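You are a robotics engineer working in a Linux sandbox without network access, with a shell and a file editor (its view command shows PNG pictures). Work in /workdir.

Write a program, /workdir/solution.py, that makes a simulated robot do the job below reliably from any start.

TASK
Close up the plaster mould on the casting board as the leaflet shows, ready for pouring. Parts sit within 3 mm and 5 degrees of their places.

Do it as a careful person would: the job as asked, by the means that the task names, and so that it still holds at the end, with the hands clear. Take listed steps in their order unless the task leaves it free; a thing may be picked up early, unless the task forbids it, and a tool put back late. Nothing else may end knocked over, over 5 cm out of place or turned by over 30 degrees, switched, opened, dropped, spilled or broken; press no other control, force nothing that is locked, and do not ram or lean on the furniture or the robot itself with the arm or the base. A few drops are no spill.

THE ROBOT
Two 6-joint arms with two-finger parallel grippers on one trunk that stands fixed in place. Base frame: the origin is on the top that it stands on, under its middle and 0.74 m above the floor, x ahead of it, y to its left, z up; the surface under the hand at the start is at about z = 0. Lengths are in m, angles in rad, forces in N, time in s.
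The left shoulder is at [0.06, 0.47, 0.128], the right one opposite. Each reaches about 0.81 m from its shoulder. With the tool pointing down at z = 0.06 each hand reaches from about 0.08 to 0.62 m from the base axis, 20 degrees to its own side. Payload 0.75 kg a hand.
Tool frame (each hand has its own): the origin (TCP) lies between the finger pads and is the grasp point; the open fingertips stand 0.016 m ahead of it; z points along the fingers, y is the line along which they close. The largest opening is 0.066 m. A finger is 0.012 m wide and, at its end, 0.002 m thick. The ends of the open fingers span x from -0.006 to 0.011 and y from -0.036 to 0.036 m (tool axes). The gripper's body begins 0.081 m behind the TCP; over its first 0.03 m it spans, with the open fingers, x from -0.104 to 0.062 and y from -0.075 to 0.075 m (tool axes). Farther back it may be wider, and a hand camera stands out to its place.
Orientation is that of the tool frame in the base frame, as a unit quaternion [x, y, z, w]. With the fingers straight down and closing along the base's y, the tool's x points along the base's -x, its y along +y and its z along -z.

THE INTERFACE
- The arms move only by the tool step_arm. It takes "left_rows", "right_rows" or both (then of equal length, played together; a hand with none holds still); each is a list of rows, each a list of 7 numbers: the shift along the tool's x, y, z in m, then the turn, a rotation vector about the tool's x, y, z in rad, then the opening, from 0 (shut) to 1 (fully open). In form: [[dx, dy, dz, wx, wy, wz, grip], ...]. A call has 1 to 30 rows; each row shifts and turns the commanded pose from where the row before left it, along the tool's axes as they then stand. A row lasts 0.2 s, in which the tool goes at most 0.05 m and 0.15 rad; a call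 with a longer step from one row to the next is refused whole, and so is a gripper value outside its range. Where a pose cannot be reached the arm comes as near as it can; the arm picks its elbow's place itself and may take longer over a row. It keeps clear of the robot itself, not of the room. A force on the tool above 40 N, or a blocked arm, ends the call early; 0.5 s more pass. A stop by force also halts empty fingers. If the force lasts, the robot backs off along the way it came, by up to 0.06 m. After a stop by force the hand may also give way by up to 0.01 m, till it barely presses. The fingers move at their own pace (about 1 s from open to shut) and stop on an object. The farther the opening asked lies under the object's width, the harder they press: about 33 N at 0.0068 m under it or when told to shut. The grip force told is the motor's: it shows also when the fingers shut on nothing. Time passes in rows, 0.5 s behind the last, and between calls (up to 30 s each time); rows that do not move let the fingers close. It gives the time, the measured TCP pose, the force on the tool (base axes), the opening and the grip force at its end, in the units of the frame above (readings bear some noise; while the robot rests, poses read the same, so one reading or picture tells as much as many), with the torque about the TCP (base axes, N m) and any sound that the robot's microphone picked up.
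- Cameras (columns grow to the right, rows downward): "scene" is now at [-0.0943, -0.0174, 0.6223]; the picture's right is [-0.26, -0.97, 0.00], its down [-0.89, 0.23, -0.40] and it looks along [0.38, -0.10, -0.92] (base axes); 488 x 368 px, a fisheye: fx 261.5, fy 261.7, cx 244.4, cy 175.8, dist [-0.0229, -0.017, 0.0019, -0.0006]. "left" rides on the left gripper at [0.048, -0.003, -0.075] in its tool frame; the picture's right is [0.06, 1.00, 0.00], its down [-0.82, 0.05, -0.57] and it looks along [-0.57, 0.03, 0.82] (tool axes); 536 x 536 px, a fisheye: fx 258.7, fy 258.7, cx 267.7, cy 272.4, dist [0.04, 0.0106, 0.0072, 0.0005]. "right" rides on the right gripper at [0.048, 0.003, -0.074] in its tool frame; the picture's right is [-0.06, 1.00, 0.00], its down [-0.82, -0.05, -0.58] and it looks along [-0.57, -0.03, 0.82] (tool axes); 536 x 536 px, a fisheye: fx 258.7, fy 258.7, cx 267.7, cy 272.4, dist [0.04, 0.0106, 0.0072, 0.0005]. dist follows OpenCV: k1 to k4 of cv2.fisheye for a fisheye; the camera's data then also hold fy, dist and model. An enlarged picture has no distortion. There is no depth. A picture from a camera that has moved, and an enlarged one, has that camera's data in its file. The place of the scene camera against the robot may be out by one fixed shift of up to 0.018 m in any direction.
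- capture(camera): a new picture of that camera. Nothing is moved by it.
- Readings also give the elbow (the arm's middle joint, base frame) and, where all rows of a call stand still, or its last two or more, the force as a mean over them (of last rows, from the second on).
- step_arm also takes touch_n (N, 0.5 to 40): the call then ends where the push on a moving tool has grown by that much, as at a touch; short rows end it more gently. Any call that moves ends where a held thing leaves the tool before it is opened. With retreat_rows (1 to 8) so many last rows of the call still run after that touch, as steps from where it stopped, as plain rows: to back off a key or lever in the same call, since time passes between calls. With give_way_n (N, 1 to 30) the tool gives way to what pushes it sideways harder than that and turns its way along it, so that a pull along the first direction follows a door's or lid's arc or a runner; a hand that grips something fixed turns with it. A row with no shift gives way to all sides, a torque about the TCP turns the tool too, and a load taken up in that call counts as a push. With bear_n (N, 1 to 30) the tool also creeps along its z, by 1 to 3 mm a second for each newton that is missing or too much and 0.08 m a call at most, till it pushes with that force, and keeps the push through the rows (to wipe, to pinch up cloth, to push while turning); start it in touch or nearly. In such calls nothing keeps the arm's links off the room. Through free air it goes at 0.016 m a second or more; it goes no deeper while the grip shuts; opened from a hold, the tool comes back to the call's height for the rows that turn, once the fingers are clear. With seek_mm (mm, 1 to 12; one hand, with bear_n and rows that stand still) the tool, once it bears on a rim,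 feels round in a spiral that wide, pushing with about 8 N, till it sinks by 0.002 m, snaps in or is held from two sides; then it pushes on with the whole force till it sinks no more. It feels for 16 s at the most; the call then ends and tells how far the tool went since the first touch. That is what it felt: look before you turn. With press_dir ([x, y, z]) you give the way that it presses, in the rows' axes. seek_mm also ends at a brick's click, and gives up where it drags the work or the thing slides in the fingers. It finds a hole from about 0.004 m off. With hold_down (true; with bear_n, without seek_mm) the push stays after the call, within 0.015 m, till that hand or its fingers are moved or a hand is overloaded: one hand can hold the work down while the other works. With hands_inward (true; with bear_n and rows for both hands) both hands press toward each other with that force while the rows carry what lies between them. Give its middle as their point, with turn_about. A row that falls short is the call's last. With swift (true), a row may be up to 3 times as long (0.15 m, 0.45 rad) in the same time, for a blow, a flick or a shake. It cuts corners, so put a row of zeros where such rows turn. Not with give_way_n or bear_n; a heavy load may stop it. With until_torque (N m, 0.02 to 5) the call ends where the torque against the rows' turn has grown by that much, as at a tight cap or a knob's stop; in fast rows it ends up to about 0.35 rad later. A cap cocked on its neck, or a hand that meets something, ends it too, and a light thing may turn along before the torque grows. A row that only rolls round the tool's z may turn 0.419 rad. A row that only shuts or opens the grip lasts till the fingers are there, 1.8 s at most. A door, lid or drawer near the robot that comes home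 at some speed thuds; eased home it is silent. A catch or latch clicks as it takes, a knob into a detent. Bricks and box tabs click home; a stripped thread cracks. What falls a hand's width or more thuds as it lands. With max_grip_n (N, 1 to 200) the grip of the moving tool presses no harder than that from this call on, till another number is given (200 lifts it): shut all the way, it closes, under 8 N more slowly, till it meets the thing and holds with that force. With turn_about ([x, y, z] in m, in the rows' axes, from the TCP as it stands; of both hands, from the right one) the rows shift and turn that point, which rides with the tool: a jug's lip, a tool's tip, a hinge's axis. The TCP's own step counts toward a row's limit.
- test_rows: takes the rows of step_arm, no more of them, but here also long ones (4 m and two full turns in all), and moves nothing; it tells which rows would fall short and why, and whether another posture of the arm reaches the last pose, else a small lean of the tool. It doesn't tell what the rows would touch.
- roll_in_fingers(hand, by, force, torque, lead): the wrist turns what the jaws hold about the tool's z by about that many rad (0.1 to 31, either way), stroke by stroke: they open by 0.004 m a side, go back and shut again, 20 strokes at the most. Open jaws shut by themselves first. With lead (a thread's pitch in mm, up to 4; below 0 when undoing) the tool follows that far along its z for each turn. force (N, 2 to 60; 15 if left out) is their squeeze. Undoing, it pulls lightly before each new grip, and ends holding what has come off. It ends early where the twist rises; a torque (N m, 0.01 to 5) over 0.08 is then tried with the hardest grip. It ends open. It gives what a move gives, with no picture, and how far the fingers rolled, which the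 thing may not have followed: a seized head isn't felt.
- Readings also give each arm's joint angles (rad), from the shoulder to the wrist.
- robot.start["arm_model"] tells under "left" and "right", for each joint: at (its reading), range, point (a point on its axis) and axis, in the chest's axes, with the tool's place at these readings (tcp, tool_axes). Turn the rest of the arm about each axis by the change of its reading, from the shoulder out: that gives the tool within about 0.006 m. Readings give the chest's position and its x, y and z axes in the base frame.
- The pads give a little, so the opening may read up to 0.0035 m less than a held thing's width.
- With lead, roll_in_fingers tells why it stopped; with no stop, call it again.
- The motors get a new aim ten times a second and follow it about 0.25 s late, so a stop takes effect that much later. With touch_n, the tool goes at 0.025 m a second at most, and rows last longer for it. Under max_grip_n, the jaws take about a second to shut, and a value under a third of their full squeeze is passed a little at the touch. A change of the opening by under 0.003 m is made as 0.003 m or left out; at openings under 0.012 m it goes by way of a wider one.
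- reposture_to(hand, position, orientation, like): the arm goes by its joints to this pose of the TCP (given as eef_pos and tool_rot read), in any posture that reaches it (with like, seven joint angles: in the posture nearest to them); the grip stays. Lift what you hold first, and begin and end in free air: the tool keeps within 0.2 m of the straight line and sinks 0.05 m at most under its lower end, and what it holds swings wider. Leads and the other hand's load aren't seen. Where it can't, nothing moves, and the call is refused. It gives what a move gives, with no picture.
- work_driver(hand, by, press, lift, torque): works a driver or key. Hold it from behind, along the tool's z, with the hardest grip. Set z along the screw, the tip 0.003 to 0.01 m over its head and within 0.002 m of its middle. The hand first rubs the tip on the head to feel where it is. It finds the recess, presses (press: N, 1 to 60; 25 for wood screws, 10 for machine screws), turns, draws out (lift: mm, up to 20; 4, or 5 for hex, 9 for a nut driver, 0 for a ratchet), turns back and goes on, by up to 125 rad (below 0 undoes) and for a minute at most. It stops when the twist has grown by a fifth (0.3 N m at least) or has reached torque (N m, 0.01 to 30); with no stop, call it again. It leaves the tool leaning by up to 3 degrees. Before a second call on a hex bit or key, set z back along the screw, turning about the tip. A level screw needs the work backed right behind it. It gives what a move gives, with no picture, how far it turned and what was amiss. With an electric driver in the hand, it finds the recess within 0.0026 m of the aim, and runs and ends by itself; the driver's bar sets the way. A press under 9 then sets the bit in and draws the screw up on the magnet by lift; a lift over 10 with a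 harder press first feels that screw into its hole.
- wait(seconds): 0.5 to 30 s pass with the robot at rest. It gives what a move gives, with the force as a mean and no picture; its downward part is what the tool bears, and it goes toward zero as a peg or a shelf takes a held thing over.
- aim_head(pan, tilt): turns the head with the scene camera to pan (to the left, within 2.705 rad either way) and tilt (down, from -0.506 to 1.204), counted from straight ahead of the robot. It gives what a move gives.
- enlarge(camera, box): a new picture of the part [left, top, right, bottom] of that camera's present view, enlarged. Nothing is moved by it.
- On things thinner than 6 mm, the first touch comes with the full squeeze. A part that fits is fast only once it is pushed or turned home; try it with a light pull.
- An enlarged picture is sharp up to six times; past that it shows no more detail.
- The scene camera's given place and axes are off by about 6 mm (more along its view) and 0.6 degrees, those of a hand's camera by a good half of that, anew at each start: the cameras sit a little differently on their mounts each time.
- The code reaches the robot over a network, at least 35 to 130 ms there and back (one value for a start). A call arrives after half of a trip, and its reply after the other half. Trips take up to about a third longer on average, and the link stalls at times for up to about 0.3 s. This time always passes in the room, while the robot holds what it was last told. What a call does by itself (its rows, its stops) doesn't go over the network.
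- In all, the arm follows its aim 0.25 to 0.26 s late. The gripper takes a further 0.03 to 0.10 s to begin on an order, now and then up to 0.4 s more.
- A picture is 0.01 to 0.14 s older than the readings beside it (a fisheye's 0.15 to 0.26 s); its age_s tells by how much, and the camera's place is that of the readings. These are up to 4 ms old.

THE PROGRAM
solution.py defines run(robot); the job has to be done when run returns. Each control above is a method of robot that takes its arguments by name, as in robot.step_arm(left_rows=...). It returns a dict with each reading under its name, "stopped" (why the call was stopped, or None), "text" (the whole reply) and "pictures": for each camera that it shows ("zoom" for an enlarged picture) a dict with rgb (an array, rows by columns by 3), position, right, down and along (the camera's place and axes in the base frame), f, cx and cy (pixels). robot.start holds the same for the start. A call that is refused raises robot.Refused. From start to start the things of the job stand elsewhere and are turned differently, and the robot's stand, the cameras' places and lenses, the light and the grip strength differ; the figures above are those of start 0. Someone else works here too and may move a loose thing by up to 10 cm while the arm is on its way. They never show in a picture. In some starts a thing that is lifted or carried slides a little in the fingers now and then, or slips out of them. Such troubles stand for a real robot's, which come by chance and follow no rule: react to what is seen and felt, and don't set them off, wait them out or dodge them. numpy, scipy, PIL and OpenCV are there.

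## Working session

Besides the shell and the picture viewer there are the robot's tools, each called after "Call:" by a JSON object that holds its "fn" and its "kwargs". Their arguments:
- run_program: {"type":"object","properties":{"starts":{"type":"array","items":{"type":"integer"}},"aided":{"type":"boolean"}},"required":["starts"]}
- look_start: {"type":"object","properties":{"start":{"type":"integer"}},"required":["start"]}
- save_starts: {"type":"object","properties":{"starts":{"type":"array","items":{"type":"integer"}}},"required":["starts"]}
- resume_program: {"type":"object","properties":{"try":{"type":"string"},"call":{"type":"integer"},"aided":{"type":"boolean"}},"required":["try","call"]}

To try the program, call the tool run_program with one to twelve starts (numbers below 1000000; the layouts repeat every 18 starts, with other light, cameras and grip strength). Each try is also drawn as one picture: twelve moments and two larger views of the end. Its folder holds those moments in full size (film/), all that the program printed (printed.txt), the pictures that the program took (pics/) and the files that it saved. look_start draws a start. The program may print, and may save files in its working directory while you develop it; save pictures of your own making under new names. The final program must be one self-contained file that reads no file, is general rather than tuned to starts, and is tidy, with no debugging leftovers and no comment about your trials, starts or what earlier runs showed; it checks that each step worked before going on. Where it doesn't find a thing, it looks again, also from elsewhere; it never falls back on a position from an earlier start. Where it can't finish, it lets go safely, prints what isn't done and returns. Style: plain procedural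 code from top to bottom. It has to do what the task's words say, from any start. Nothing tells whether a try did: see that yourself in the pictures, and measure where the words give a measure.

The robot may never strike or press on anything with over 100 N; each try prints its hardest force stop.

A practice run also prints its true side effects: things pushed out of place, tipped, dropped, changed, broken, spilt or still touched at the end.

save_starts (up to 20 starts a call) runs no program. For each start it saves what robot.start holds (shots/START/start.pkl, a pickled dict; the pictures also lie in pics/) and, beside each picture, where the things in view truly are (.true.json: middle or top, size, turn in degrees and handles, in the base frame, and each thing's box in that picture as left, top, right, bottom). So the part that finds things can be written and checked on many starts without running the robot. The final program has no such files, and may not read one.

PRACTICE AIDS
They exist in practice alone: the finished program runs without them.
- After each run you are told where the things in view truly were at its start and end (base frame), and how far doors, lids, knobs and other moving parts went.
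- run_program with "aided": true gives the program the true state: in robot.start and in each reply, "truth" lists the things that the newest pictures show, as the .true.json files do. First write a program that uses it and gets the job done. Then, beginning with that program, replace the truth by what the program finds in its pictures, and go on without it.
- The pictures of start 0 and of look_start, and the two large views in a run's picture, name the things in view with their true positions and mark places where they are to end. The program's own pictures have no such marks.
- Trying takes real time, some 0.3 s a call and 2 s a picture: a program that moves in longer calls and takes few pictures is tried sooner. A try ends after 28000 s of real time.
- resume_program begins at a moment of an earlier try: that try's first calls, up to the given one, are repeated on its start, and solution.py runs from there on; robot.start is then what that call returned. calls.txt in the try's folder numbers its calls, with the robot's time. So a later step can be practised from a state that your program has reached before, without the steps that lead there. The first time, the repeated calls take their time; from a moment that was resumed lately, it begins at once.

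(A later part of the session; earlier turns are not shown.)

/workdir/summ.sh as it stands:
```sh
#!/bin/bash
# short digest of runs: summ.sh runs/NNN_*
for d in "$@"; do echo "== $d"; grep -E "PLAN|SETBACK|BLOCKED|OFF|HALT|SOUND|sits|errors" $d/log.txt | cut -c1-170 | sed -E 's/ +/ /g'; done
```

```bash
cd /workdir && ./summ.sh runs/019_start1 | head -40;  ./summ.sh runs/019_start2 runs/019_start3
```

```text
== runs/019_start1
[54 74s 36] errors left [-7.6 0.6 2.2 0.1 -0.2 -0.1] [-0.21 0.31 0.08 1.06 -1.28 -3.22] [ 0.5 -1.5 0.2 0.2 0.2 0. ] 0.6
[96 151s 64] errors right [-1.9 4.9 1.9 -0.2 0.1 0.2] [ 0.52 0.24 -0.3 -3.22 1.8 0.02] [ 6.2 -1.8 -4.3 0.2 0.1 0. ] 0.57
[99 158s 66] PLAN foot True left 2.91 [ 6.2 1.7 19. -40. -5.3 -160.5] [0.1357 0.0018]
[153 214s 89] sits foot [-0. 0.5 -0.7 0.1 -0.1 0.1]
[156 222s 91] PLAN left half True left 3.71 [ 29.5 -5.4 76.1 15.7 -15.7 89. ] [0.1357 0.0018]
[232 296s 121] sits left half [ 0.7 0.4 -0.8 0.2 -0.3 -0. ]
[235 304s 123] PLAN right half True right 3.69 [ 29.5 5.4 76.1 -15.7 -15.7 -89. ] [0.1357 0.0018]
[307 384s 153] sits right half [ 0.3 1.6 -1.1 -0.2 0.2 0.1]
[310 392s 155] PLAN frame False right 4.65 [ -5.2 -49.6 18.6 0. -18. -0. ] [ 0.19 -0.21]
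[355 449s 173] PLAN frame True left 2.8 [ 67.4 0. 18. -43.5 -0. -174.7] [0.1351 0.0002]
[378 476s 181] SETBACK the fingers shut beside the frame
[384 488s 187] PLAN frame False right 6.63 [ 63.5 0. 18.5 0. 0. 180. ] [ 0.19 -0.21]
[424 537s 205] PLAN frame True left 2.8 [ 67.4 0. 18. -43.5 -0. -174.7] [0.1351 0.0002]
[470 589s 233] OFF
[511 628s 256] sits frame [-0.4 -0.1 -1.5 0.2 -0.1 0.4]
[514 635s 263] PLAN sieve False left 7.32 [ 2.5 0. 29. 0. 0. 180. ] [0.16 0.18]
[556 687s 283] PLAN sieve False left 7.34 [ 2.5 0. 29. 0. 0. 180. ] [0.16 0.18]
[597 737s 302] PLAN sieve False left 7.34 [ 2.5 0. 29. 0. 0. 180. ] [0.16 0.18]
[638 787s 321] PLAN sieve False left 7.34 [ 2.5 0. 29. 0. 0. 180. ] [0.16 0.18]
[678 836s 341] PLAN sieve False left 7.34 [ 2.5 0. 29. 0. 0. 180. ] [0.16 0.18]
[719 887s 361] PLAN sieve False left 7.34 [ 2.5 0. 29. 0. 0. 180. ] [0.16 0.18]
[761 938s 382] PLAN sieve False left 7.34 [ 2.5 0. 29. 0. 0. 180. ] [0.16 0.18]
[802 988s 403] PLAN sieve False left 7.34 [ 2.5 0. 29. 0. 0. 180. ] [0.16 0.18]
[844 1040s 424] PLAN sieve False left 7.34 [ 2.5 0. 29. 0. 0. 180. ] [0.16 0.18]
[886 1092s 444] PLAN sieve False left 7.34 [ 2.5 0. 29. 0. 0. 180. ] [0.16 0.18]
[927 1142s 465] PLAN sieve False left 7.34 [ 2.5 0. 29. 0. 0. 180. ] [0.16 0.18]
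[968 1192s 485] PLAN sieve False left 7.34 [ 2.5 0. 29. 0. 0. 180. ] [0.16 0.18]
[1009 1242s 504] PLAN sieve False left 7.34 [ 2.5 0. 29. 0. 0. 180. ] [0.16 0.18]
[1050 1293s 524] PLAN sieve False left 7.34 [ 2.5 0. 29. 0. 0. 180. ] [0.16 0.18]
[1091 1343s 544] PLAN sieve False left 7.34 [ 2.5 0. 29. 0. 0. 180. ] [0.16 0.18]
[1132 1394s 565] PLAN sieve False left 7.34 [ 2.5 0. 29. 0. 0. 180. ] [0.16 0.18]
[1174 1445s 585] PLAN sieve False left 7.34 [ 2.5 0. 29. 0. 0. 180. ] [0.16 0.18]
[1214 1494s 606] PLAN sieve False left 7.34 [ 2.5 0. 29. 0. 0. 180. ] [0.16 0.18]
[1255 1545s 625] PLAN sieve False left 7.34 [ 2.5 0. 29. 0. 0. 180. ] [0.16 0.18]
[1298 1597s 645] PLAN sieve False left 7.34 [ 2.5 0. 29. 0. 0. 180. ] [0.16 0.18]
[1339 1647s 665] PLAN sieve False left 7.34 [ 2.5 0. 29. 0. 0. 180. ] [0.16 0.18]
[1381 1698s 686] PLAN sieve False left 7.34 [ 2.5 0. 29. 0. 0. 180. ] [0.16 0.18]
[1422 1749s 705] PLAN sieve False left 7.34 [ 2.5 0. 29. 0. 0. 180. ] [0.16 0.18]
[1463 1799s 726] PLAN sieve False left 7.34 [ 2.5 0. 29. 0. 0. 180. ] [0.16 0.18]
== runs/019_start2
[55 75s 35] errors left [ 0.6 9.9 1.5 -0. 0.2 0.1] [ 0.31 -0.14 -0.29 -2.06 0.22 0.99] [ 1.2 -1. -3.1 -0.1 0.1 -0. ] 0.59
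[95 147s 62] errors right [-15.5 5.1 2.2 0.1 0.3 -0. ] [-0.11 -0.22 -0.09 0.1 -3.49 -2.99] [-3. -0.8 -0.7 0.2 -0.2 0. ] 0.6
[98 154s 64] PLAN foot True right 3.3 [ 3.7 -1. 19.8 12.9 -1.7 164.5] [0.1392 0.0072]
[139 194s 80] OFF
[160 211s 88] BLOCKED
[190 237s 100] sits foot [ 0.6 -0.4 -0.7 0.2 -0.6 -0.2]
[193 244s 102] PLAN left half True right 3.28 [ 29.5 -4.9 76.2 12.6 -12.6 89.4] [0.1392 0.0072]
[237 290s 121] OFF
[256 305s 128] OFF
[304 345s 145] sits left half [-0.5 0.1 -1.1 0.2 -0.1 -0. ]
[307 353s 148] PLAN right half True right 3.76 [ 29.5 4.9 76.2 -12.6 -12.6 -89.4] [0.1392 0.0072]
[355 411s 169] OFF
[397 446s 184] sits right half [ 0.5 2.1 -0.8 0. 0.2 -0.1]
[400 454s 186] PLAN frame True right 2.96 [ 67.4 0. 18. -43.5 -0. -174.7] [0.139 0.0066]
[446 504s 208] OFF
[468 522s 222] OFF
[489 539s 233] OFF
[532 576s 255] sits frame [-0.2 0.1 -1.6 0.1 0.5 -0.3]
[535 583s 257] PLAN collar True left 3.43 [ 6.4 0. 25.5 -43.5 -0. -174.7] [0.1391 0.0089]
[587 634s 278] sits collar [ 0.1 -1. -0.7 -0.2 -0.3 -0.3]
[590 642s 280] PLAN sieve True left 3.43 [ 1.7 -6.2 28.5 25.6 -19.6 102.6] [0.1395 0.0096]
[645 697s 300] sits sieve [-0.2 0.8 -0.4 0.1 0.2 -0.1]
== runs/019_start3
[54 68s 34] errors left [-10.4 -9.1 0.9 0. 0.2 -0.2] [-0.42 -0.12 -0.19 -0.32 -2.52 1.09] [-0.6 -0. -3.4 -0.1 -0.1 0. ] 0.72
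[94 140s 60] errors right [-18.5 -10.7 2. -0.1 -0.5 -0.1] [-0.11 0.58 -0.06 -1.52 -1.62 -0.56] [ 4.1 -1.4 -3.9 0.4 0.2 0. ] 0.65
[97 147s 63] PLAN foot True left 2.95 [ -5.2 0. 19.6 0. -18. -0. ] [ 0.1328 -0.0114]
[150 209s 87] SETBACK the foot does not sit right
[154 218s 89] PLAN foot True right 2.63 [ -3.4 1.9 19.8 -2.4 -8.8 -29.9] [ 0.1328 -0.0114]
[208 267s 109] sits foot [-0.2 0.1 -0.4 0.1 -0.3 0.6]
[212 276s 111] PLAN left half True left 3.32 [29.5 -4.3 76.3 9.4 -9.4 89.6] [ 0.1328 -0.0114]
[280 342s 138] sits left half [ 0.2 0.7 -1.1 0.2 -0.2 -0.6]
[283 349s 141] PLAN right half False right 7.68 [29.5 -3.1 76.2 3.1 -3.1 90. ] [ 0.169 -0.36 ]
[327 404s 160] PLAN right half True right 3.75 [ 29.5 4.9 76.2 -12.6 -12.6 -89.4] [ 0.1328 -0.0114]
[352 430s 168] HALT stopped in row 9 (right hand): the held thing left the tool; the commanded pose is now the measured one ['stopped in row 9 (right hand): the held thin
[352 430s 168] SETBACK the right arm was stopped: stopped in row 9 (right hand): the held thing left the tool; the commanded pose is now the measured one
[357 438s 171] PLAN right half True right 3.75 [ 29.5 4.9 76.2 -12.6 -12.6 -89.4] [ 0.1328 -0.0114]
[397 478s 186] OFF
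[441 514s 205] sits right half [-0.1 0.3 -1. 0.1 -0.1 -0.4]
[444 522s 208] PLAN frame True right 2.97 [ 66.9 0. 18.3 -37.4 -0. -176.1] [ 0.1325 -0.0112]
[487 567s 235] OFF
[508 584s 247] OFF
[526 599s 256] OFF
[569 635s 271] sits frame [ 0.5 -0.4 -1.4 0.1 0.4 0.1]
[572 642s 273] PLAN collar True left 3.64 [ 5.2 0. 26.1 -28.2 -0. -177.8] [ 0.1326 -0.0102]
[591 660s 278] HALT None ["left hand out of reach, approached as far as the arm can: row 1 (row 1: the arm would meet the robot's body; short by 0.005 m and 0.017 rad)"]
[591 660s 278] SETBACK the left arm was stopped: out of reach
[595 668s 280] PLAN collar True left 3.64 [ 5.2 0. 26.1 -28.2 -0. -177.8] [ 0.1326 -0.0102]
[613 684s 285] HALT None ["left hand out of reach, approached as far as the arm can: row 1 (row 1: the arm would meet the robot's body; short by 0.004 m and 0.017 rad)"]
[613 684s 285] SETBACK the left arm was stopped: out of reach
[617 692s 287] PLAN collar True left 3.64 [ 5.2 0. 26.1 -28.2 -0. -177.8] [ 0.1326 -0.0102]
[635 709s 292] HALT None ["left hand out of reach, approached as far as the arm can: row 1 (row 1: the arm would meet the robot's body; short by 0.003 m and 0.0 rad)"]
[635 709s 292] SETBACK the left arm was stopped: out of reach
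[639 716s 294] PLAN collar True left 3.64 [ 5.2 0. 26.1 -28.2 -0. -177.8] [ 0.1326 -0.0102]
[657 733s 298] HALT None ["left hand out of reach, approached as far as the arm can: row 1 (row 1: the arm would meet the robot's body; short by 0.003 m and 0.0 rad)"]
[657 733s 298] SETBACK the left arm was stopped: out of reach
[661 741s 300] PLAN collar True left 3.64 [ 5.2 0. 26.1 -28.2 -0. -177.8] [ 0.1326 -0.0102]
[679 757s 305] HALT None ["left hand out of reach, approached as far as the arm can: row 1 (row 1: the arm would meet the robot's body; short by 0.005 m and 0.0 rad)"]
[679 757s 305] SETBACK the left arm was stopped: out of reach
[683 765s 307] PLAN collar True left 3.64 [ 5.2 0. 26.1 -28.2 -0. -177.8] [ 0.1326 -0.0102]
[701 782s 312] HALT None ["left hand out of reach, approached as far as the arm can: row 1 (row 1: the arm would meet the robot's body; short by 0.005 m and 0.0 rad)"]
[701 782s 312] SETBACK the left arm was stopped: out of reach
[705 789s 314] PLAN collar True left 3.64 [ 5.2 0. 26.1 -28.2 -0. -177.8] [ 0.1326 -0.0102]
[723 806s 318] HALT None ["left hand out of reach, approached as far as the arm can: row 1 (row 1: the arm would meet the robot's body; short by 0.003 m and 0.0 rad)"]
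[723 806s 318] SETBACK the left arm was stopped: out of reach
```

```bash
cd /workdir && awk -F'[[ ]' '$2>=355 && $2<=384' runs/019_start1/log.txt | grep -v "still" | cut -c1-150 | sed -E 's/ +/ /g'; echo; awk -F'[[ ]' '$2>=115 && $2<=165' runs/019_start3/log.txt | grep -v "still" | cut -c1-150 | sed -E 's/ +/ /g';  echo; awk -F'[[ ]' '$2>=345 && $2<=362' runs/019_start3/log.txt | cut -c1-150 | sed -E 's/ +/ /g'
```

```text
[355 449s 173] PLAN frame True left 2.8 [ 67.4 0. 18. -43.5 -0. -174.7] [0.1351 0.0002]
[356 451s 173] travel left 4 -1.0 [100. 16.]
[360 460s 176] sight 53 ['frame'] 0.88 562 [ 1.2 1.8 0.8 0. 0.4 -0.5] col 0.97
[360 460s 176] truth frame [ 0.199 -0.207 0. ] 72 tilt 0 err [-4. 2.1 2. 0.2 -0.2 -0.1]
[362 462s 177] ease 1 [ 4.1 13.1 17.8 0.3 0.4 0.1] -0.3 [-3.5, 9.5, 0.0]
[363 463s 177] ease 1 [ 0.4 8.1 15.4 0.5 0.3 -0.3] -0.2 [-3.3, 8.7, -1.0]
[364 464s 177] ease 1 [ 0.9 5.3 11.4 0.1 0. -0. ] 0.0 [-0.2, 0.8, 1.0]
[365 465s 177] ease 1 [ 0.3 3.7 10.3 -0.2 -0.3 -0. ] 3.3 [-1.8, 5.9, 0.6]
[366 465s 177] ease 1 [-0.8 1.9 2.5 0.1 0.1 0.1] 0.5 [-0.9, 4.6, 0.8]
[367 466s 177] ease 1 [-0.2 0.1 -0.2 0. 0.1 0.1] 0.3 [-3.4, 9.2, 0.7]
[369 467s 178] sight 54 ['frame'] 0.95 569 [-0. -0.3 0.4 -0.2 0.2 -0. ] col 0.97
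[369 467s 178] truth frame [ 0.199 -0.207 0. ] 72 tilt 0 err [-4. 1.8 2.4 0. -0. -0.1]
[371 470s 179] ease 1 [ 3.5 10.4 18.4 -0. 0.1 0.2] -1.1 [-3.2, 7.5, 1.5]
[372 470s 179] ease 1 [ 2.9 8.4 16.4 -0. 0.1 0. ] 1.2 [-2.2, 8.3, 0.3]
[373 471s 179] ease 1 [ 3.1 7.3 10.2 0.2 -0.1 -0.1] 0.2 [-3.7, 9.5, 1.4]
[374 472s 180] ease 1 [ 2.8 4.3 5.9 0.3 -0.3 -0.1] 0.0 [-3.8, 10.0, 0.6]
[375 473s 180] ease 1 [ 1.2 1.3 2. -0.1 0.2 0. ] 0.0 [-3.3, 10.1, 1.5]
[376 474s 180] ease 1 [ 0.2 -1.3 2. -0.6 -0.3 0.1] 1.2 [-1.3, 5.5, 2.0]
[377 475s 180] ease 1 [ 0.5 -1.9 0. -0.5 -0.2 0.2] 0.5 [-3.3, 9.6, 0.3]
[378 476s 181] gripped frame 0.0 [-1.2 2. 0.7 0.2 0.3 -0.2]
[378 476s 181] SETBACK the fingers shut beside the frame
[380 480s 181] travel left 4 -3.2 [ 30.1 100. ]
[384 488s 184] recognise frame [ 0.1299 -0.264 ] 0.99 0.98
[384 488s 187] PLAN frame False right 6.63 [ 63.5 0. 18.5 0. 0. 180. ] [ 0.19 -0.21]
[384 488s 187] travel right 2 -28.0 [100. 44.]

[115 167s 69] ease 1 [-1.6 -0.7 7.1 -0.1 -0.2 0.1] -0.2 [0.6, -0.6, 3.1]
[116 168s 69] ease 1 [-1.1 1. 1.3 0.1 -0. 0.1] -0.9 [-0.8, -0.2, 2.5]
[117 169s 69] ease 1 [-1.6 1.8 -1.2 0.5 0.3 0.1] -1.6 [-4.0, 3.6, -0.1]
[118 171s 69] gripped foot 0.0469 [ 0.5 -1.4 0.8 -0.2 -0.3 -0.3]
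[122 174s 71] sight 21 ['foot'] 0.92 134 [-0.4 1.2 -0.2 0. -0.1 0. ] col 0.93
[122 174s 71] chi 79.9
[122 174s 71] truth foot [0.315 0.238 0.026] 93 tilt 1 err [ -3.6 -14.1 1.4 -0.5 -0.6 -92.5]
[122 174s 72] travel left 2 -1.2 [26.3 23.9]
[126 188s 77] sight 22 ['board'] 0.93 545 [-0. 1.1 0.3 0.1 0.1 -0.1] col 0.63
[126 188s 77] sight 23 ['foot'] 0.68 97 [-0.1 -0.2 0. -0.1 0.2 0. ] col 1.0
[126 188s 77] sight 24 ['foot'] 0.75 115 [-0.3 -0.3 0.4 -2.5 3.8 0. ] col 1.0
[126 188s 77] chi 28.8
[126 188s 77] truth foot [0.138 0. 0.037] -74 tilt 1 err [ -8.4 -11.2 1.9 -5.2 1.5 -92.5]
[128 190s 78] ease 1 [ 1.3 -1. 10.5 -0. -0.3 0.4] 1.0 [1.1, 1.5, 1.7]
[129 191s 79] ease 1 [-1.5 -1.7 9. -0.2 0.2 0.2] 2.0 [0.5, -1.8, 2.4]
[130 192s 79] ease 1 [ 2.8 0.3 5.7 -0.1 -0.1 -0. ] 1.2 [0.9, -0.9, 2.7]
[131 193s 79] ease 1 [ 0.5 -0.2 2.1 0.2 -0.1 -0.2] 0.1 [-0.7, 0.5, 0.4]
[132 193s 79] ease 1 [-1.5 -0.6 0.4 -0.1 0.2 -0.1] 0.4 [0.0, -1.0, 1.4]
[134 194s 80] sight 25 ['board'] 0.89 522 [ 0.7 0.7 0.5 -0. 0.1 0.1] col 0.59
[134 194s 81] sight 26 ['foot'] 0.72 112 [-0. -0. 0.1 -0. 0. 0. ] col 1.0
[134 194s 81] chi 0.1
[134 194s 81] truth foot [0.137 0. 0.028] -73 tilt 4 err [ -6.9 -10.9 3.2 -0.5 0.4 -92.8]
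[136 196s 81] ease 1 [-0.8 0.2 4.7 0.1 0.2 0. ] 0.2 [-1.0, 5.2, 0.0]
[137 197s 82] ease 1 [ 0.2 -2.4 4.5 -0.6 -0.1 0.2] 2.5 [0.0, -0.1, 2.5]
[138 198s 82] ease 1 [-0.5 0. -0.8 -0.3 0. 0. ] -0.3 [-0.9, 1.3, 1.0]
[139 199s 83] ease 0 [-1.2 0.6 7.9 0.3 0.2 0. ] -2.0 [-1.2, 6.2, 0.3]
[140 200s 83] ease 0 [-0. -0.5 7.1 -0.1 0.3 0.3] -0.3 [-1.0, 1.0, 1.1]
[141 200s 83] ease 0 [-0.7 -0.5 4.9 0. 0.1 0.1] -0.0 [-0.6, -0.3, 1.8]
[142 201s 84] ease 0 [-0.8 -0.1 2.4 0.2 0.1 -0.1] -0.0 [-1.6, 0.1, 1.9]
[143 202s 84] ease 0 [-0.4 -0.4 2.3 0.1 -0. -0.1] 2.3 [-0.8, 1.6, 7.0]
[144 203s 84] ease 0 [-0.3 -0.7 1.8 0. -0. -0. ] 4.2 [-2.6, 4.8, 7.0]
[150 209s 87] sight 27 ['board'] 0.91 603 [ 0.6 1. -0. -0. 0.1 0. ] col 0.66
[150 209s 87] sight 28 ['foot'] 0.6 91 [-0.5 -0.6 -1.1 -0.1 0.2 0. ] col 1.0
[150 209s 87] SETBACK the foot does not sit right
[151 211s 87] travel left 4 -0.1 [ 26.8 100. ]
[154 218s 89] PLAN foot True right 2.63 [ -3.4 1.9 19.8 -2.4 -8.8 -29.9] [ 0.1328 -0.0114]
[154 218s 89] travel right 2 -17.7 [100. 36.2]
[157 224s 91] sight 29 ['foot'] 0.9 162 [-0.6 -0.8 -1.7 -0. 0. -0. ] col 1.0
[157 224s 91] truth foot [0.14 0. 0.012] -73 tilt 0 err [ -7.1 -12.1 0.6 -0.1 0.1 -92.7]
[159 226s 92] ease 1 [ 4.8 0. 24.5 0.4 -0.2 -0.4] 2.4 [1.4, 1.2, 2.0]
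[160 227s 92] ease 1 [ 4.5 -0.1 18.1 0.3 -0.2 0.1] 1.0 [0.4, 0.6, 2.4]
[161 228s 92] ease 1 [ 3.8 0.3 12.3 0.1 -0.2 0.2] 0.2 [0.6, 0.3, 2.7]
[162 229s 92] ease 1 [ 1. -0.5 7.1 -0.1 0.4 -0.1] -0.3 [0.8, 1.8, 3.1]
[163 230s 92] ease 1 [ 1.8 -0.5 3.8 0. 0.1 -0.3] 1.5 [1.2, 1.3, 3.1]
[164 230s 93] ease 1 [-1.5 0.2 -1.7 -0.1 -0.1 0.2] -0.4 [0.2, 1.7, 2.7]

[345 421s 165] ease 1 [ 0.1 1.4 3.4 0.1 -0.3 0.3] 1.1 [1.0, 1.2, 2.4]
[346 422s 165] ease 1 [ 0.3 -1. 0.2 0.1 -0.2 -0.1] 1.0 [-0.2, 1.2, 3.5]
[347 424s 165] gripped right half 0.0139 [-0.1 1.2 0.8 0.1 -0.1 0. ]
[351 427s 167] sight 54 ['right half'] 0.97 149 [ 0.2 -0.6 -0.1 -0.3 -0.2 1.5] col 0.92
[351 427s 167] chi 83.5
[351 427s 167] truth right half [ 0.18 -0.3487 0.023 ] 2 tilt 0 err [-11.2 -10.9 1.8 0.1 -0. -1.2]
[351 427s 167] travel right 2 -4.1 [23.8 22.1]
[352 430s 168] HALT stopped in row 9 (right hand): the held thing left the tool; the commanded pose is now the measured one ['stopped in row 9 (right 
[352 430s 168] SETBACK the right arm was stopped: stopped in row 9 (right hand): the held thing left the tool; the commanded pose is now the measured 
[354 434s 169] travel right 2 -6.2 [ 33.2 100. ]
[356 438s 170] still right half 0.36 147 0.62 [ 1.1 -1.4 1.3 0.1 -0.1 -0. ]
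[356 438s 170] still frame 0.93 635 0.84 [ 0.3 0.3 2.3 0.3 -0.4 0.1]
[356 438s 170] still collar 0.81 258 0.91 [ 1.2 1.1 -0.2 -0.2 0.1 -0. ]
[356 438s 170] still sieve 0.63 165 0.77 [ 0.5 0.3 -0.7 0.2 0. 0. ]
[356 438s 170] still beaker 0.82 193 0.77 [ 1.5 0.4 1.6 -0.1 0.3 -0. ]
[357 438s 171] recognise right half [ 0.1563 -0.3157] 1.0 0.97
[357 438s 171] PLAN right half True right 3.75 [ 29.5 4.9 76.2 -12.6 -12.6 -89.4] [ 0.1328 -0.0114]
[358 440s 171] travel right 2 -19.3 [100. 35.3]
[361 445s 173] sight 55 ['right half'] 0.93 250 [ 0.8 1.1 1.4 -0. 0.1 -0.1] col 0.96
[361 445s 173] truth right half [ 0.1675 -0.3031 0. ] -22 tilt 0 err [-10.5 -11.5 1.5 -0. 0.1 -0.5]
```

```bash
cd /workdir && awk -F'[[ ]' '$2>=355 && $2<=397' runs/019_start2/log.txt | grep -v "still\|chi" | cut -c1-150 | sed -E 's/ +/ /g'; echo;  awk -F'[[ ]' '$2>=425 && $2<=489' runs/019_start2/log.txt | grep -v "still\|chi\|sight" | cut -c1-150 | sed -E 's/ +/ /g'
```

```text
[355 411s 169] ease 0 [ -1.1 -27. -0.4 -0.5 0.1 0.2] 4.5 [-1.0, -9.1, 2.4]
[355 411s 169] OFF
[360 415s 171] sight 61 ['board', 'foot', 'left half'] 0.89 352 [-0.1 -0.8 0.5 0.2 0. 0. ] col 0.24
[360 415s 171] sight 62 ['right half'] 0.98 143 [-0. -0.1 -0. -0.1 0.1 -0.1] col 0.84
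[360 415s 171] truth right half [ 0.14 -0.031 0.043] -90 tilt 0 err [-1. 7.3 1.7 -0. -0.1 -0.2]
[362 417s 172] ease 1 [ 0.2 -0.2 10.4 0.3 0.1 -0.1] 0.9 [0.5, 0.3, 0.6]
[363 418s 172] ease 1 [-2.3 0.2 7.1 0.1 0.2 0.3] 0.1 [0.9, 2.3, 0.4]
[364 419s 173] ease 1 [-0.5 0. 3.5 -0. 0.1 0. ] -1.0 [0.6, 0.7, 0.2]
[365 420s 173] ease 1 [ 0.6 0.7 1.8 0. 0.1 -0.1] -0.2 [-0.4, 1.5, 0.4]
[366 420s 173] ease 1 [-0.8 0.1 -0.8 -0.2 0.3 -0.1] -1.1 [0.2, -0.8, 0.0]
[368 421s 174] sight 63 ['board', 'foot', 'left half'] 0.9 339 [ 0.3 -0.8 0.9 0.1 0. 0. ] col 0.21
[368 421s 174] sight 64 ['right half'] 1.0 146 [-0.1 -0. 0. -0.1 0.1 0. ] col 0.86
[368 421s 174] truth right half [ 0.138 -0.031 0.028] -90 tilt 1 err [-0.6 6.7 2.5 -0.1 0.4 -0.3]
[370 423s 175] ease 1 [ 0.7 0.8 4.7 0. 0. -0.2] 0.2 [-0.9, -1.0, -0.8]
[371 424s 175] ease 1 [ 0.4 -0.2 2.8 -0.1 0.1 -0.1] 0.8 [1.8, 2.1, 0.7]
[372 425s 176] ease 1 [-0.7 -0.1 -0.9 -0.1 0.1 -0.1] -0.4 [1.5, 1.1, 1.0]
[373 426s 176] ease 0 [-0.5 0.5 8.7 -0.1 0.1 -0.2] 0.3 [-0.1, 1.7, 0.9]
[374 426s 176] ease 0 [-0.4 0.4 7.2 0.1 0. -0.1] 1.3 [0.5, 0.9, 0.3]
[375 427s 176] ease 0 [-0.4 0.2 3.8 0. 0. -0.1] 0.4 [1.1, 0.7, 1.0]
[376 428s 177] ease 0 [-0.2 0.6 2.5 0.2 -0. -0.1] 1.6 [0.8, 1.2, 0.5]
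[377 429s 177] ease 0 [-0.1 0.6 -0.4 0.1 -0. -0.1] 1.2 [1.4, 1.4, 0.5]
[378 430s 177] ease 0 [ -0.2 -29.1 -0.8 -0.2 0.1 0.1] 1.6 [-1.8, -6.7, -1.2]
[379 430s 178] ease 0 [ -0.9 -28.5 -0.8 -0.3 0.1 0. ] 3.5 [-1.6, -8.2, -0.3]
[380 431s 178] ease 0 [ -0.4 -25.3 -1.5 -0.2 -0. 0.1] 2.8 [-1.3, -8.3, -1.3]
[381 432s 178] ease 0 [ -0.1 -23.1 -1.5 -0.2 -0. -0. ] 3.1 [-3.0, -9.1, -1.1]
[382 433s 178] ease 0 [ -0.5 -21.3 -1.4 -0.2 -0. 0. ] 3.8 [-1.2, -8.6, -0.5]
[383 433s 179] ease 0 [ -0.6 -18.7 -1.7 -0.3 0. 0. ] 3.7 [-1.2, -8.5, 0.0]
[384 434s 179] ease 0 [ -0.5 -15.3 -1.1 -0.1 -0. 0.1] 2.8 [-1.6, -8.7, -0.9]
[385 435s 179] ease 0 [ -0. -12.8 -1.5 -0.2 -0. 0. ] 2.8 [-1.6, -9.2, -0.5]
[386 436s 180] ease 0 [ 0. -9.7 -0.7 -0.1 -0.1 -0.1] 2.2 [-1.5, -9.1, -0.5]
[387 436s 180] ease 0 [-0.3 -7.5 -1. -0.1 -0.1 -0. ] 2.5 [-1.2, -7.7, -1.1]
[388 437s 180] ease 0 [-0.5 -5.2 -1.1 -0.1 -0.1 0.1] 2.7 [-1.1, -8.7, 0.2]
[389 438s 181] ease 0 [-0.3 -2.8 -1.5 -0.2 -0. 0.1] 2.8 [-2.1, -8.9, 0.7]
[390 439s 181] ease 0 [-0.3 0.2 -1. -0. -0.1 -0. ] 2.3 [-2.6, -8.4, 0.3]
[391 440s 181] ease 0 [-0.4 0.3 0.6 -0.3 0. -0. ] 0.1 [-2.0, -6.4, 1.2]
[397 446s 184] sight 65 ['board'] 0.93 326 [ 0.6 -0.1 0.2 0.2 -0. 0. ] col 0.71
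[397 446s 184] sight 66 ['right half'] 0.99 265 [-0.6 -2.1 -0.7 -0. -0.2 0. ] col 0.89
[397 446s 184] inspect right half [ -0.5 -2.1 12.8 0.1 -0.2 -89.9]
[397 446s 184] truth right half [0.141 0. 0.012] 90 tilt 0 err [ -2.3 5.1 0.8 -0.3 0.1 179.9]
[397 446s 184] sight 67 ['foot'] 0.73 56 [-0. 0.3 -0.2 -0.1 0.1 0. ] col 0.52
[397 446s 184] inspect foot [-0.3 0.1 12.3 -0.3 0.6 0.2]
[397 446s 184] truth foot [0.14 0. 0.012] 100 tilt 0 err [ -1.1 7.3 0.3 -0.7 0.2 -100. ]
[397 446s 184] sight 68 ['left half'] 0.91 186 [-0.1 0.6 -0.3 0.5 0.3 -0. ] col 0.74
[397 446s 184] inspect left half [ 0.2 0.9 12.5 0.5 0. 90. ]
[397 446s 184] truth left half [0.141 0. 0.012] 90 tilt 0 err [-1.6 8.1 0.5 0.3 0.3 -0.2]
[397 446s 184] sits right half [ 0.5 2.1 -0.8 0. 0.2 -0.1]

[426 480s 194] truth frame [ 0.112 -0.27 0.021] 50 tilt 1 err [-1.9 7.5 3. 0.9 -0.3 -0.5]
[426 480s 195] travel right 5 -2.2 [22.1 20.2]
[432 492s 202] truth frame [ 0.138 -0.003 0.087] -90 tilt 6 err [-0.4 6.4 10.2 -6.1 -0. -0.7]
[434 495s 202] ease 1 [ 0.4 -0.8 5.9 -0.4 0.1 0.1] -3.6 [0.3, -0.5, 1.4]
[435 495s 203] ease 1 [-1.2 -0.8 6.3 -0.3 0.3 0.5] -0.7 [2.3, 4.9, -0.8]
[436 496s 203] ease 1 [ 0.8 0.7 3.5 0. -0.2 -0. ] -1.0 [1.9, 0.5, 2.2]
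[437 497s 203] ease 1 [-0.7 0.8 1. -0.2 -0. 0.2] -1.0 [0.3, 1.4, 2.5]
[438 498s 204] ease 1 [-0.4 -0.1 2.2 0.3 0.1 -0.1] 1.3 [1.6, 5.4, -1.0]
[439 498s 204] ease 1 [ 0.1 -0.5 -2.4 0. 0.3 -0.3] -1.1 [-0.3, 2.0, 2.1]
[441 499s 206] truth frame [0.141 0. 0.095] -90 tilt 0 err [-0.8 6.6 3.3 0.1 0. -0.6]
[443 502s 207] ease 1 [-0.5 0.3 2.8 -0.1 0.2 -0.2] -1.7 [-1.1, -1.4, 1.4]
[444 502s 207] ease 1 [-0.3 0.5 0.9 -0.3 -0.1 0.4] -1.1 [-0.8, -1.3, 1.0]
[445 503s 207] ease 1 [-1.2 0.6 2.5 0. -0.1 0.2] 1.5 [1.7, 4.2, -2.3]
[446 504s 208] ease 1 [-0.2 2. -1.3 -0. -0. 0.1] 0.1 [-0.5, 1.5, 3.4]
[446 504s 208] OFF
[451 508s 212] truth frame [ 0.14 -0.003 0.107] -90 tilt 0 err [-0.7 5.9 2.8 -0.6 -0.2 -0.3]
[453 510s 213] ease 1 [-1.4 -0.5 8.2 -0.4 0.2 0.2] -1.3 [-0.3, -4.3, 1.0]
[454 511s 214] ease 1 [ 0.6 1.4 8. 0.4 -0.2 0. ] 1.0 [-0.6, 1.1, 2.0]
[455 512s 214] ease 1 [ 0.5 0.7 4.6 0.1 -0.1 -0. ] 0.1 [-0.4, 1.8, 3.0]
[456 512s 215] ease 1 [ 0.3 0.3 1.5 0.1 0. -0.2] -0.5 [-0.4, 0.3, 2.0]
[457 513s 215] ease 1 [ 0.2 0. 1. 0.1 0.1 -0.3] 0.5 [-0.2, 1.9, 1.9]
[458 514s 215] ease 1 [ 0.1 0.1 -0.2 -0.1 -0.2 0.3] 0.3 [-1.0, 1.1, 2.0]
[460 515s 219] truth frame [ 0.14 -0.001 0.098] -90 tilt 0 err [-1.1 6.7 1.7 -0.1 -0.3 0. ]
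[462 517s 219] ease 1 [-0. 0.8 5.4 0.3 -0. 0.4] 0.9 [-0.6, -0.9, 1.1]
[463 518s 220] ease 1 [-0.4 0.9 2.8 0.1 -0.3 -0.1] 0.8 [1.8, 0.9, 2.4]
[464 518s 220] ease 1 [ 0.7 0.9 0.7 0.1 -0.3 -0. ] 1.2 [0.8, 1.5, 2.4]
[465 519s 220] ease 1 [ 0.6 0.8 -1.5 0. -0.1 -0.1] 0.0 [-0.3, 0.4, 1.5]
[466 520s 221] ease 0 [ 0.7 1.2 39.7 0.3 0.3 0.2] 1.2 [-0.2, 0.0, 3.1]
[467 521s 221] ease 0 [ 0.8 2.4 39.6 0.8 0.1 -0.3] 3.6 [1.8, 0.3, 6.3]
[468 522s 222] ease 0 [ 0.9 3.3 39.2 1. -0.1 -0. ] 5.8 [-0.7, -1.5, 9.2]
[468 522s 222] OFF
[473 526s 226] truth frame [ 0.139 -0.002 0.11 ] -90 tilt 0 err [-1.2 6.3 1.7 -0.2 0. -0.3]
[475 528s 227] ease 1 [ 0.1 0.2 7.7 -0.4 0.2 0.1] -1.8 [-2.4, -4.5, -0.3]
[476 529s 228] ease 1 [ 1.7 3.1 12.5 1. -0.4 -0.1] 5.5 [1.6, 5.3, 0.5]
[477 530s 228] ease 1 [ 1.1 0.4 4.6 0. 0.2 -0. ] 0.1 [-2.0, 1.9, 1.5]
[478 530s 228] ease 1 [-0.5 0.3 0.9 -0.1 -0. 0.1] -1.1 [1.3, 0.2, 3.2]
[479 531s 228] ease 1 [ 0.1 0.5 -0.1 -0.1 0. 0.1] -1.1 [-1.5, 1.5, 2.2]
[481 532s 230] truth frame [0.139 0.001 0.091] -90 tilt 3 err [-0.5 6.4 6.4 -2.5 -0.1 -0.4]
[483 534s 231] ease 1 [-1. 0.3 4.1 -0.1 0.2 -0.1] -0.4 [-0.1, 0.1, 1.4]
[484 535s 231] ease 1 [-0.3 1.1 1.1 -0.2 0.2 -0.1] -0.9 [-0.3, 1.6, 1.9]
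[485 536s 232] ease 1 [ 0.6 -1.4 0.7 0.1 0. 0.2] -0.2 [1.2, 6.1, -0.7]
[486 536s 232] ease 1 [ 0.6 -0.3 -1.6 -0. -0.1 -0.3] -1.5 [-0.4, -1.3, 1.3]
[487 537s 232] ease 0 [ 0.5 0.6 38.3 0. -0.1 -0.1] -0.2 [-0.6, -1.3, 2.6]
[488 538s 232] ease 0 [ 0.3 1.7 38.7 0.4 -0.2 0.1] 2.7 [0.9, -1.5, 6.2]
[489 539s 233] ease 0 [ 0.1 2. 37.9 0.5 -0.2 0.2] 4.4 [-0.5, -3.0, 8.4]
[489 539s 233] OFF
```

```bash
cd /workdir && cat > c5.py <<'EOF'
import numpy as np,sys,cv2
from PIL import Image
np.set_printoptions(precision=1,suppress=True,linewidth=220)
D=np.loadtxt(sys.argv[1]); a,b=int(sys.argv[2]),int(sys.argv[3])
D=D[(D[:,0]>=a)&(D[:,0]<=b)]
st,goal,aim,q,sl=(D[:,3+6*i:9+6*i]*1000 for i in range(5))
print('per joint: wanted move, actual move, aim-q')
for i in range(len(D)):
    print(int(D[i,0]),' | '.join(f'{goal[i,j]-st[i,j]:6.1f}{q[i,j]-st[i,j]:6.1f}{aim[i,j]-q[i,j]:6.1f}' for j in range(6)))
EOF
python3 c5.py runs/019_start2/trace.txt 432 489; python3 c5.py runs/019_start3/trace.txt 126 144
```

```text
per joint: wanted move, actual move, aim-q
433  -23.9 -26.0  -7.7 |  -44.9 -59.0  -4.9 |   61.4  52.0  -5.4 |  107.5 108.0  20.4 | -105.1-105.0  10.3 | -117.1-115.0 -13.4
434    2.1   0.0   5.3 |   18.0  24.0  13.2 |   14.1  18.0  -9.3 |    3.6   7.0  17.0 |   -8.5 -11.0  12.8 |   -7.0 -14.0  -6.4
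435    2.0   0.0   7.4 |   -1.9  -1.0  -7.9 |    0.8   0.0  -6.0 |    0.8  13.0   7.0 |   -5.8   4.0   1.3 |    2.1 -14.0   5.1
436    2.0   2.0   7.3 |    3.2   7.0  12.9 |    5.4   5.0  -6.1 |   -7.8 -11.0  10.1 |  -18.2 -23.0  12.5 |   10.9  12.0   5.6
437   -0.1   2.0   5.3 |    0.4   5.0  10.8 |    5.0   2.0  -3.3 |    7.7   7.0  16.8 |   -3.5  -2.0   7.9 |   -6.3  -8.0  -4.0
438   -2.1  -2.0  -4.4 |   -2.8  -7.0  -6.0 |    4.9   7.0  -7.4 |    2.6   7.0  11.9 |   -5.0  -7.0  10.9 |   -0.6  -2.0  -3.7
439   -0.1  -2.0  -2.5 |    8.0   9.0  14.3 |    1.9   5.0  -9.1 |   -0.2   7.0   7.6 |   -5.5  -8.0  12.1 |   -3.5  -5.0  -3.1
442    3.1   0.0  10.3 |   -4.5  -5.0  -8.6 |   -5.5   2.0 -20.6 |  -13.2  -9.0   0.1 |   11.3   5.0  16.7 |    9.1   2.0  15.0
443    3.0   4.0   9.4 |    4.9   9.0  11.0 |   -3.1  -2.0 -16.8 |    0.6   4.0  -0.6 |   -2.1  -5.0  15.6 |    1.6   3.0   9.0
444   -1.0   0.0   9.0 |    0.2   5.0   8.9 |    3.3   0.0  -6.8 |    1.5   0.0   3.1 |   -5.4  -2.0  10.3 |   -7.1 -12.0   2.8
445   -1.0   3.0   5.6 |   -3.0  -5.0 -10.0 |    5.0   2.0  -3.8 |    3.5  -2.0  15.6 |   -6.7  -3.0   8.8 |    2.6   7.0  -4.8
446   -4.1  -2.0  -4.8 |    6.5  12.0   7.1 |    7.3   0.0   1.5 |   10.6   9.0  13.6 |  -11.9 -10.0   9.3 |  -10.2  -9.0  -3.1
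447    0.0   0.0   2.0 |    0.0   0.0  -1.2 |    0.0   0.0  -1.5 |    0.0   9.0  -0.4 |    0.0  -2.0  12.5 |    0.0 -10.0  13.7
448    0.3   0.0   2.3 |  -32.5 -37.0  -8.8 |  -34.6 -16.0 -23.1 |  -36.1 -34.0   2.5 |   63.7  57.0  17.3 |   41.9  45.0   6.5
449   -1.8  -1.0  -4.1 |   -3.2  -7.0  -7.9 |  -13.8  -5.0 -19.8 |  -10.8 -17.0  10.0 |   11.4  14.0  10.3 |    7.3  11.0   4.9
452    0.2  -2.0  -1.5 |    2.3   7.0   8.9 |   -5.6  -2.0 -17.7 |   10.9  16.0   8.9 |   -5.4  -1.0   7.5 |   -7.9 -14.0   1.4
453    2.2   4.0   6.3 |   -0.7   2.0   9.2 |    1.1   0.0 -14.2 |   -1.0   0.0  11.2 |  -12.8  -6.0   3.6 |    1.2   0.0  -1.3
454   -1.9  -2.0  -3.4 |    1.3   2.0  10.4 |    5.8   4.0  -7.1 |    3.3   5.0  10.1 |  -15.2 -21.0  13.9 |   -3.8  -7.0   1.1
455    0.1   0.0  -3.4 |    3.5   5.0   9.2 |    6.4   5.0  -6.9 |    2.7   2.0  11.9 |   -2.5  -5.0  12.6 |   -2.0  -2.0  -1.0
456    0.0   0.0  -3.4 |    2.7   4.0   8.9 |    6.0   7.0  -8.8 |    5.2   5.0  11.7 |   -5.9 -10.0  15.1 |   -5.3  -2.0  -4.3
457    0.0   0.0  -3.5 |    1.2   0.0  11.0 |    1.7   2.0  -8.5 |    3.0   2.0  12.6 |   -0.8  -2.0  13.6 |   -6.5   0.0  -8.6
458   -0.0   0.0  -3.5 |    2.9   3.0  10.1 |    1.5   0.0  -6.8 |    2.9   1.0  13.8 |   -2.1   0.0  10.7 |   -8.7 -14.0  -3.3
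461    2.2   5.0   4.7 |    0.8   0.0  11.0 |   -3.4   0.0 -17.1 |   -6.2 -12.0  10.4 |    4.2   2.0  14.2 |   14.4  18.0   1.6
462   -2.9  -5.0  -2.3 |    5.2   5.0  10.7 |    1.1   0.0 -16.0 |   10.5  23.0   2.1 |   -6.2  -7.0  13.6 |   -9.1 -27.0   9.9
463    2.1   7.0   2.4 |    4.6   4.0  11.1 |    5.5   4.0  -9.2 |   -7.6 -21.0  15.6 |   -7.5 -11.0  16.6 |   12.3  28.0  -5.4
464   -4.9  -4.0  -6.4 |    5.1   5.0  10.8 |    5.8   2.0  -6.4 |   18.4  10.0  23.3 |   -4.9  -5.0  14.4 |  -21.5 -15.0 -13.7
465   -1.0   0.0  -6.7 |    1.9   4.0   8.6 |    5.5   3.0  -6.4 |   10.5   4.0  24.3 |   -3.2  -5.0  16.1 |   -8.8  -2.0 -16.3
466   -1.0  -7.0  -0.1 |   -0.3   1.0   8.7 |    4.2   0.0  -3.8 |    8.6  30.0  -1.3 |   -1.5   2.0  11.4 |   -9.2 -33.0  11.9
467    5.9   4.0   6.9 |    3.3   0.0  13.3 |    8.5   4.0  -3.5 |  -16.0  -6.0   2.1 |  -11.9 -16.0  19.1 |   17.6  14.0   3.7
468    1.9   0.0   6.8 |    7.9   2.0  15.9 |    8.6   1.0  -0.4 |   -4.4   7.0   0.7 |   -4.2  -7.0  17.8 |   -2.8 -13.0  10.3
469    0.0   0.0  -0.6 |    0.0   0.0  -2.0 |    0.0   0.0 -11.0 |    0.0  16.0   0.1 |    0.0   0.0  15.0 |    0.0 -12.0   6.1
470    0.3   0.0  -0.3 |  -32.8 -33.0 -13.8 |  -33.7 -31.0 -16.6 |  -40.8 -30.0   1.3 |   62.5  68.0   9.5 |   46.8  32.0  14.9
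471    2.4   0.0   7.4 |   -6.9 -12.0  -8.8 |   -8.6   0.0 -23.5 |  -47.6 -42.0   2.7 |   23.3  19.0  17.3 |   48.4  45.0   8.7
474    1.2   7.0   1.6 |    6.5   7.0  11.4 |   -6.3  -5.0 -24.8 |   -1.0  -7.0  12.4 |   -2.7  -6.0  17.8 |    1.1   9.0  -1.4
475   -5.8  -7.0  -4.4 |    3.5  10.0   5.2 |    3.4   0.0 -14.5 |   10.1  12.0  14.6 |   -5.1   0.0  10.6 |  -12.7 -16.0  -5.0
476    1.1   0.0  -4.1 |   -2.4  -7.0 -10.0 |    8.1   0.0  -6.4 |    2.3   3.0  15.1 |  -13.4 -19.0  16.2 |   -1.7  -3.0  -5.8
477    1.1  -4.0   0.3 |    8.7  11.0   8.8 |   12.7  10.0  -3.7 |    3.6  14.0   5.2 |   -2.8   0.0   9.8 |   -3.8 -14.0   3.6
478    5.1   7.0   6.1 |    1.9   5.0   7.2 |    7.3   7.0  -5.2 |   -5.9  -8.0   6.1 |  -11.1 -12.0  12.5 |    5.0   7.0   6.9
479   -1.9  -2.0  -3.6 |   -1.4   3.0   4.8 |    2.1   0.0  -3.2 |    4.0   5.0  11.7 |   -2.4  -2.0  11.5 |   -4.1  -6.0  -1.9
482  -10.0  -8.0  -5.7 |  -13.0 -19.0 -10.4 |   31.6  33.0  -4.7 |   66.7  67.0  12.1 |  -47.3 -51.0  15.5 |  -74.6 -76.0  -1.7
483   -2.1   0.0  -6.5 |   10.5  12.0   8.2 |    2.9   2.0  -2.8 |    6.2   7.0  11.5 |   -4.5  -3.0  11.6 |   -6.0  -2.0  -6.6
484   -2.1   0.0  -8.5 |    3.1   9.0   3.3 |    5.2   0.0   1.8 |    6.1   1.0  17.0 |   -9.7  -7.0   9.8 |  -11.6  -2.0 -13.6
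485   -2.1  -7.0  -3.7 |   -3.9  -7.0 -13.8 |    7.1  12.0  -3.1 |    8.1  20.0   1.8 |   -6.2  -6.0  11.4 |  -13.0 -30.0   9.6
486    4.9   5.0   4.0 |    5.0   7.0   6.2 |   -3.2   0.0  -9.1 |   -9.1 -13.0   5.5 |   -3.5 -10.0  18.0 |   13.9  20.0   4.4
487   -0.2   0.0   3.9 |    2.6   4.0   6.1 |    0.8   0.0  -8.3 |   11.0   6.0  15.9 |   -1.5  -4.0  16.3 |  -14.1  -9.0  -8.7
488   -0.3   0.0   3.8 |    3.3   1.0   9.9 |    5.0   0.0   1.9 |   12.6  12.0  11.6 |   -5.6  -5.0  13.2 |  -13.6 -14.0  -3.1
489   -0.4   0.0   3.8 |    7.2   2.0  12.7 |    9.1   2.0   3.9 |    8.6   9.0  10.5 |   -8.8  -5.0  10.0 |   -8.3 -11.0  -0.9
per joint: wanted move, actual move, aim-q
127  -29.0 -29.0  -3.6 |   -1.3   0.0  -6.2 |  -31.8 -33.0 -12.3 |   88.2  93.0  -7.0 |   30.3  28.0   1.9 |  -82.8 -84.0  -8.5
128   -0.0   0.0  -3.6 |    1.8   2.0  -6.4 |    4.9   0.0  -1.4 |   -5.3   0.0 -20.3 |   -4.2  -4.0   1.7 |    2.9  -7.0   1.4
129    0.0  -2.0  -1.6 |    2.8   3.0  -6.4 |    8.5   2.0   5.1 |   -5.8 -11.0 -15.1 |   -6.7  -3.0  -1.9 |   11.6   7.0  11.6
130    2.0   7.0   3.1 |    3.0   2.0  -5.4 |   10.0   7.0   3.9 |    4.6   7.0 -12.9 |  -10.2  -7.0  -2.7 |    6.3  10.0   4.9
131   -5.0  -5.0  -4.6 |    4.1   7.0  -8.9 |    6.5   1.0   7.5 |   -2.9   0.0 -14.3 |   -9.6  -4.0  -6.2 |   -2.0   0.0   5.3
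132    0.0  -2.0  -2.6 |   -0.2   0.0  -7.2 |    8.3   7.0   5.2 |   -3.4  -7.0 -16.8 |  -11.0 -10.0  -3.5 |   -0.5   0.0   6.1
135    3.3   5.0   5.4 |    0.1   2.0  -8.9 |   -4.3   0.0  -5.9 |    8.3  12.0 -14.8 |    2.9   2.0  -2.0 |   -1.5   2.0   2.9
136   -1.7  -2.0  -4.2 |    1.4   2.0  -8.3 |   -0.9  -2.0  -4.8 |   -4.3  -7.0 -17.7 |   -5.5  -2.0  -6.1 |   -1.8  -2.0   5.4
137    0.3   0.0  -4.0 |    2.7   0.0  -5.2 |    4.3   0.0   4.8 |    2.1   0.0 -17.3 |   -9.8 -14.0   0.4 |    1.9   0.0   7.1
138    0.4   0.0  -3.9 |    6.1   3.0  -2.2 |    7.5  14.0  -1.7 |    1.6  -1.0 -16.1 |   -2.2 -10.0   5.5 |    3.6   6.0   3.5
139    0.4  -1.0  -2.8 |    5.8   9.0  -7.4 |   -4.0  -2.0  -5.4 |    2.1   0.0 -15.7 |    2.8   3.0   0.2 |   -1.0  -2.0   6.1
140    1.4   3.0   5.2 |    0.2   2.0  -6.0 |    1.1   0.0  -2.4 |    1.5  -4.0 -12.4 |   -6.5  -7.0   0.9 |    2.7   2.0   5.8
141   -1.6  -3.0  -2.8 |    1.7   3.0  -5.5 |    4.1   2.0   4.6 |    4.8   4.0  -9.0 |   -5.8  -5.0  -0.4 |    2.4   0.0   7.5
142    1.4   0.0   8.2 |    2.2   4.0  -6.0 |    5.0   2.0   5.5 |    0.2   0.0  -9.6 |   -7.0  -3.0  -3.6 |    4.1   3.0   6.2
143    1.4   0.0   8.2 |    1.6   0.0  -2.5 |    5.7   0.0   8.2 |   -0.4   1.0 -11.2 |  -10.0  -2.0  -7.6 |    2.8   0.0   7.8
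144    1.4   0.0   8.2 |    5.0   1.0  -0.1 |    8.3   0.0  10.8 |   -2.0   0.0 -11.8 |  -13.8  -2.0 -11.4 |    4.4   0.0   9.5
```

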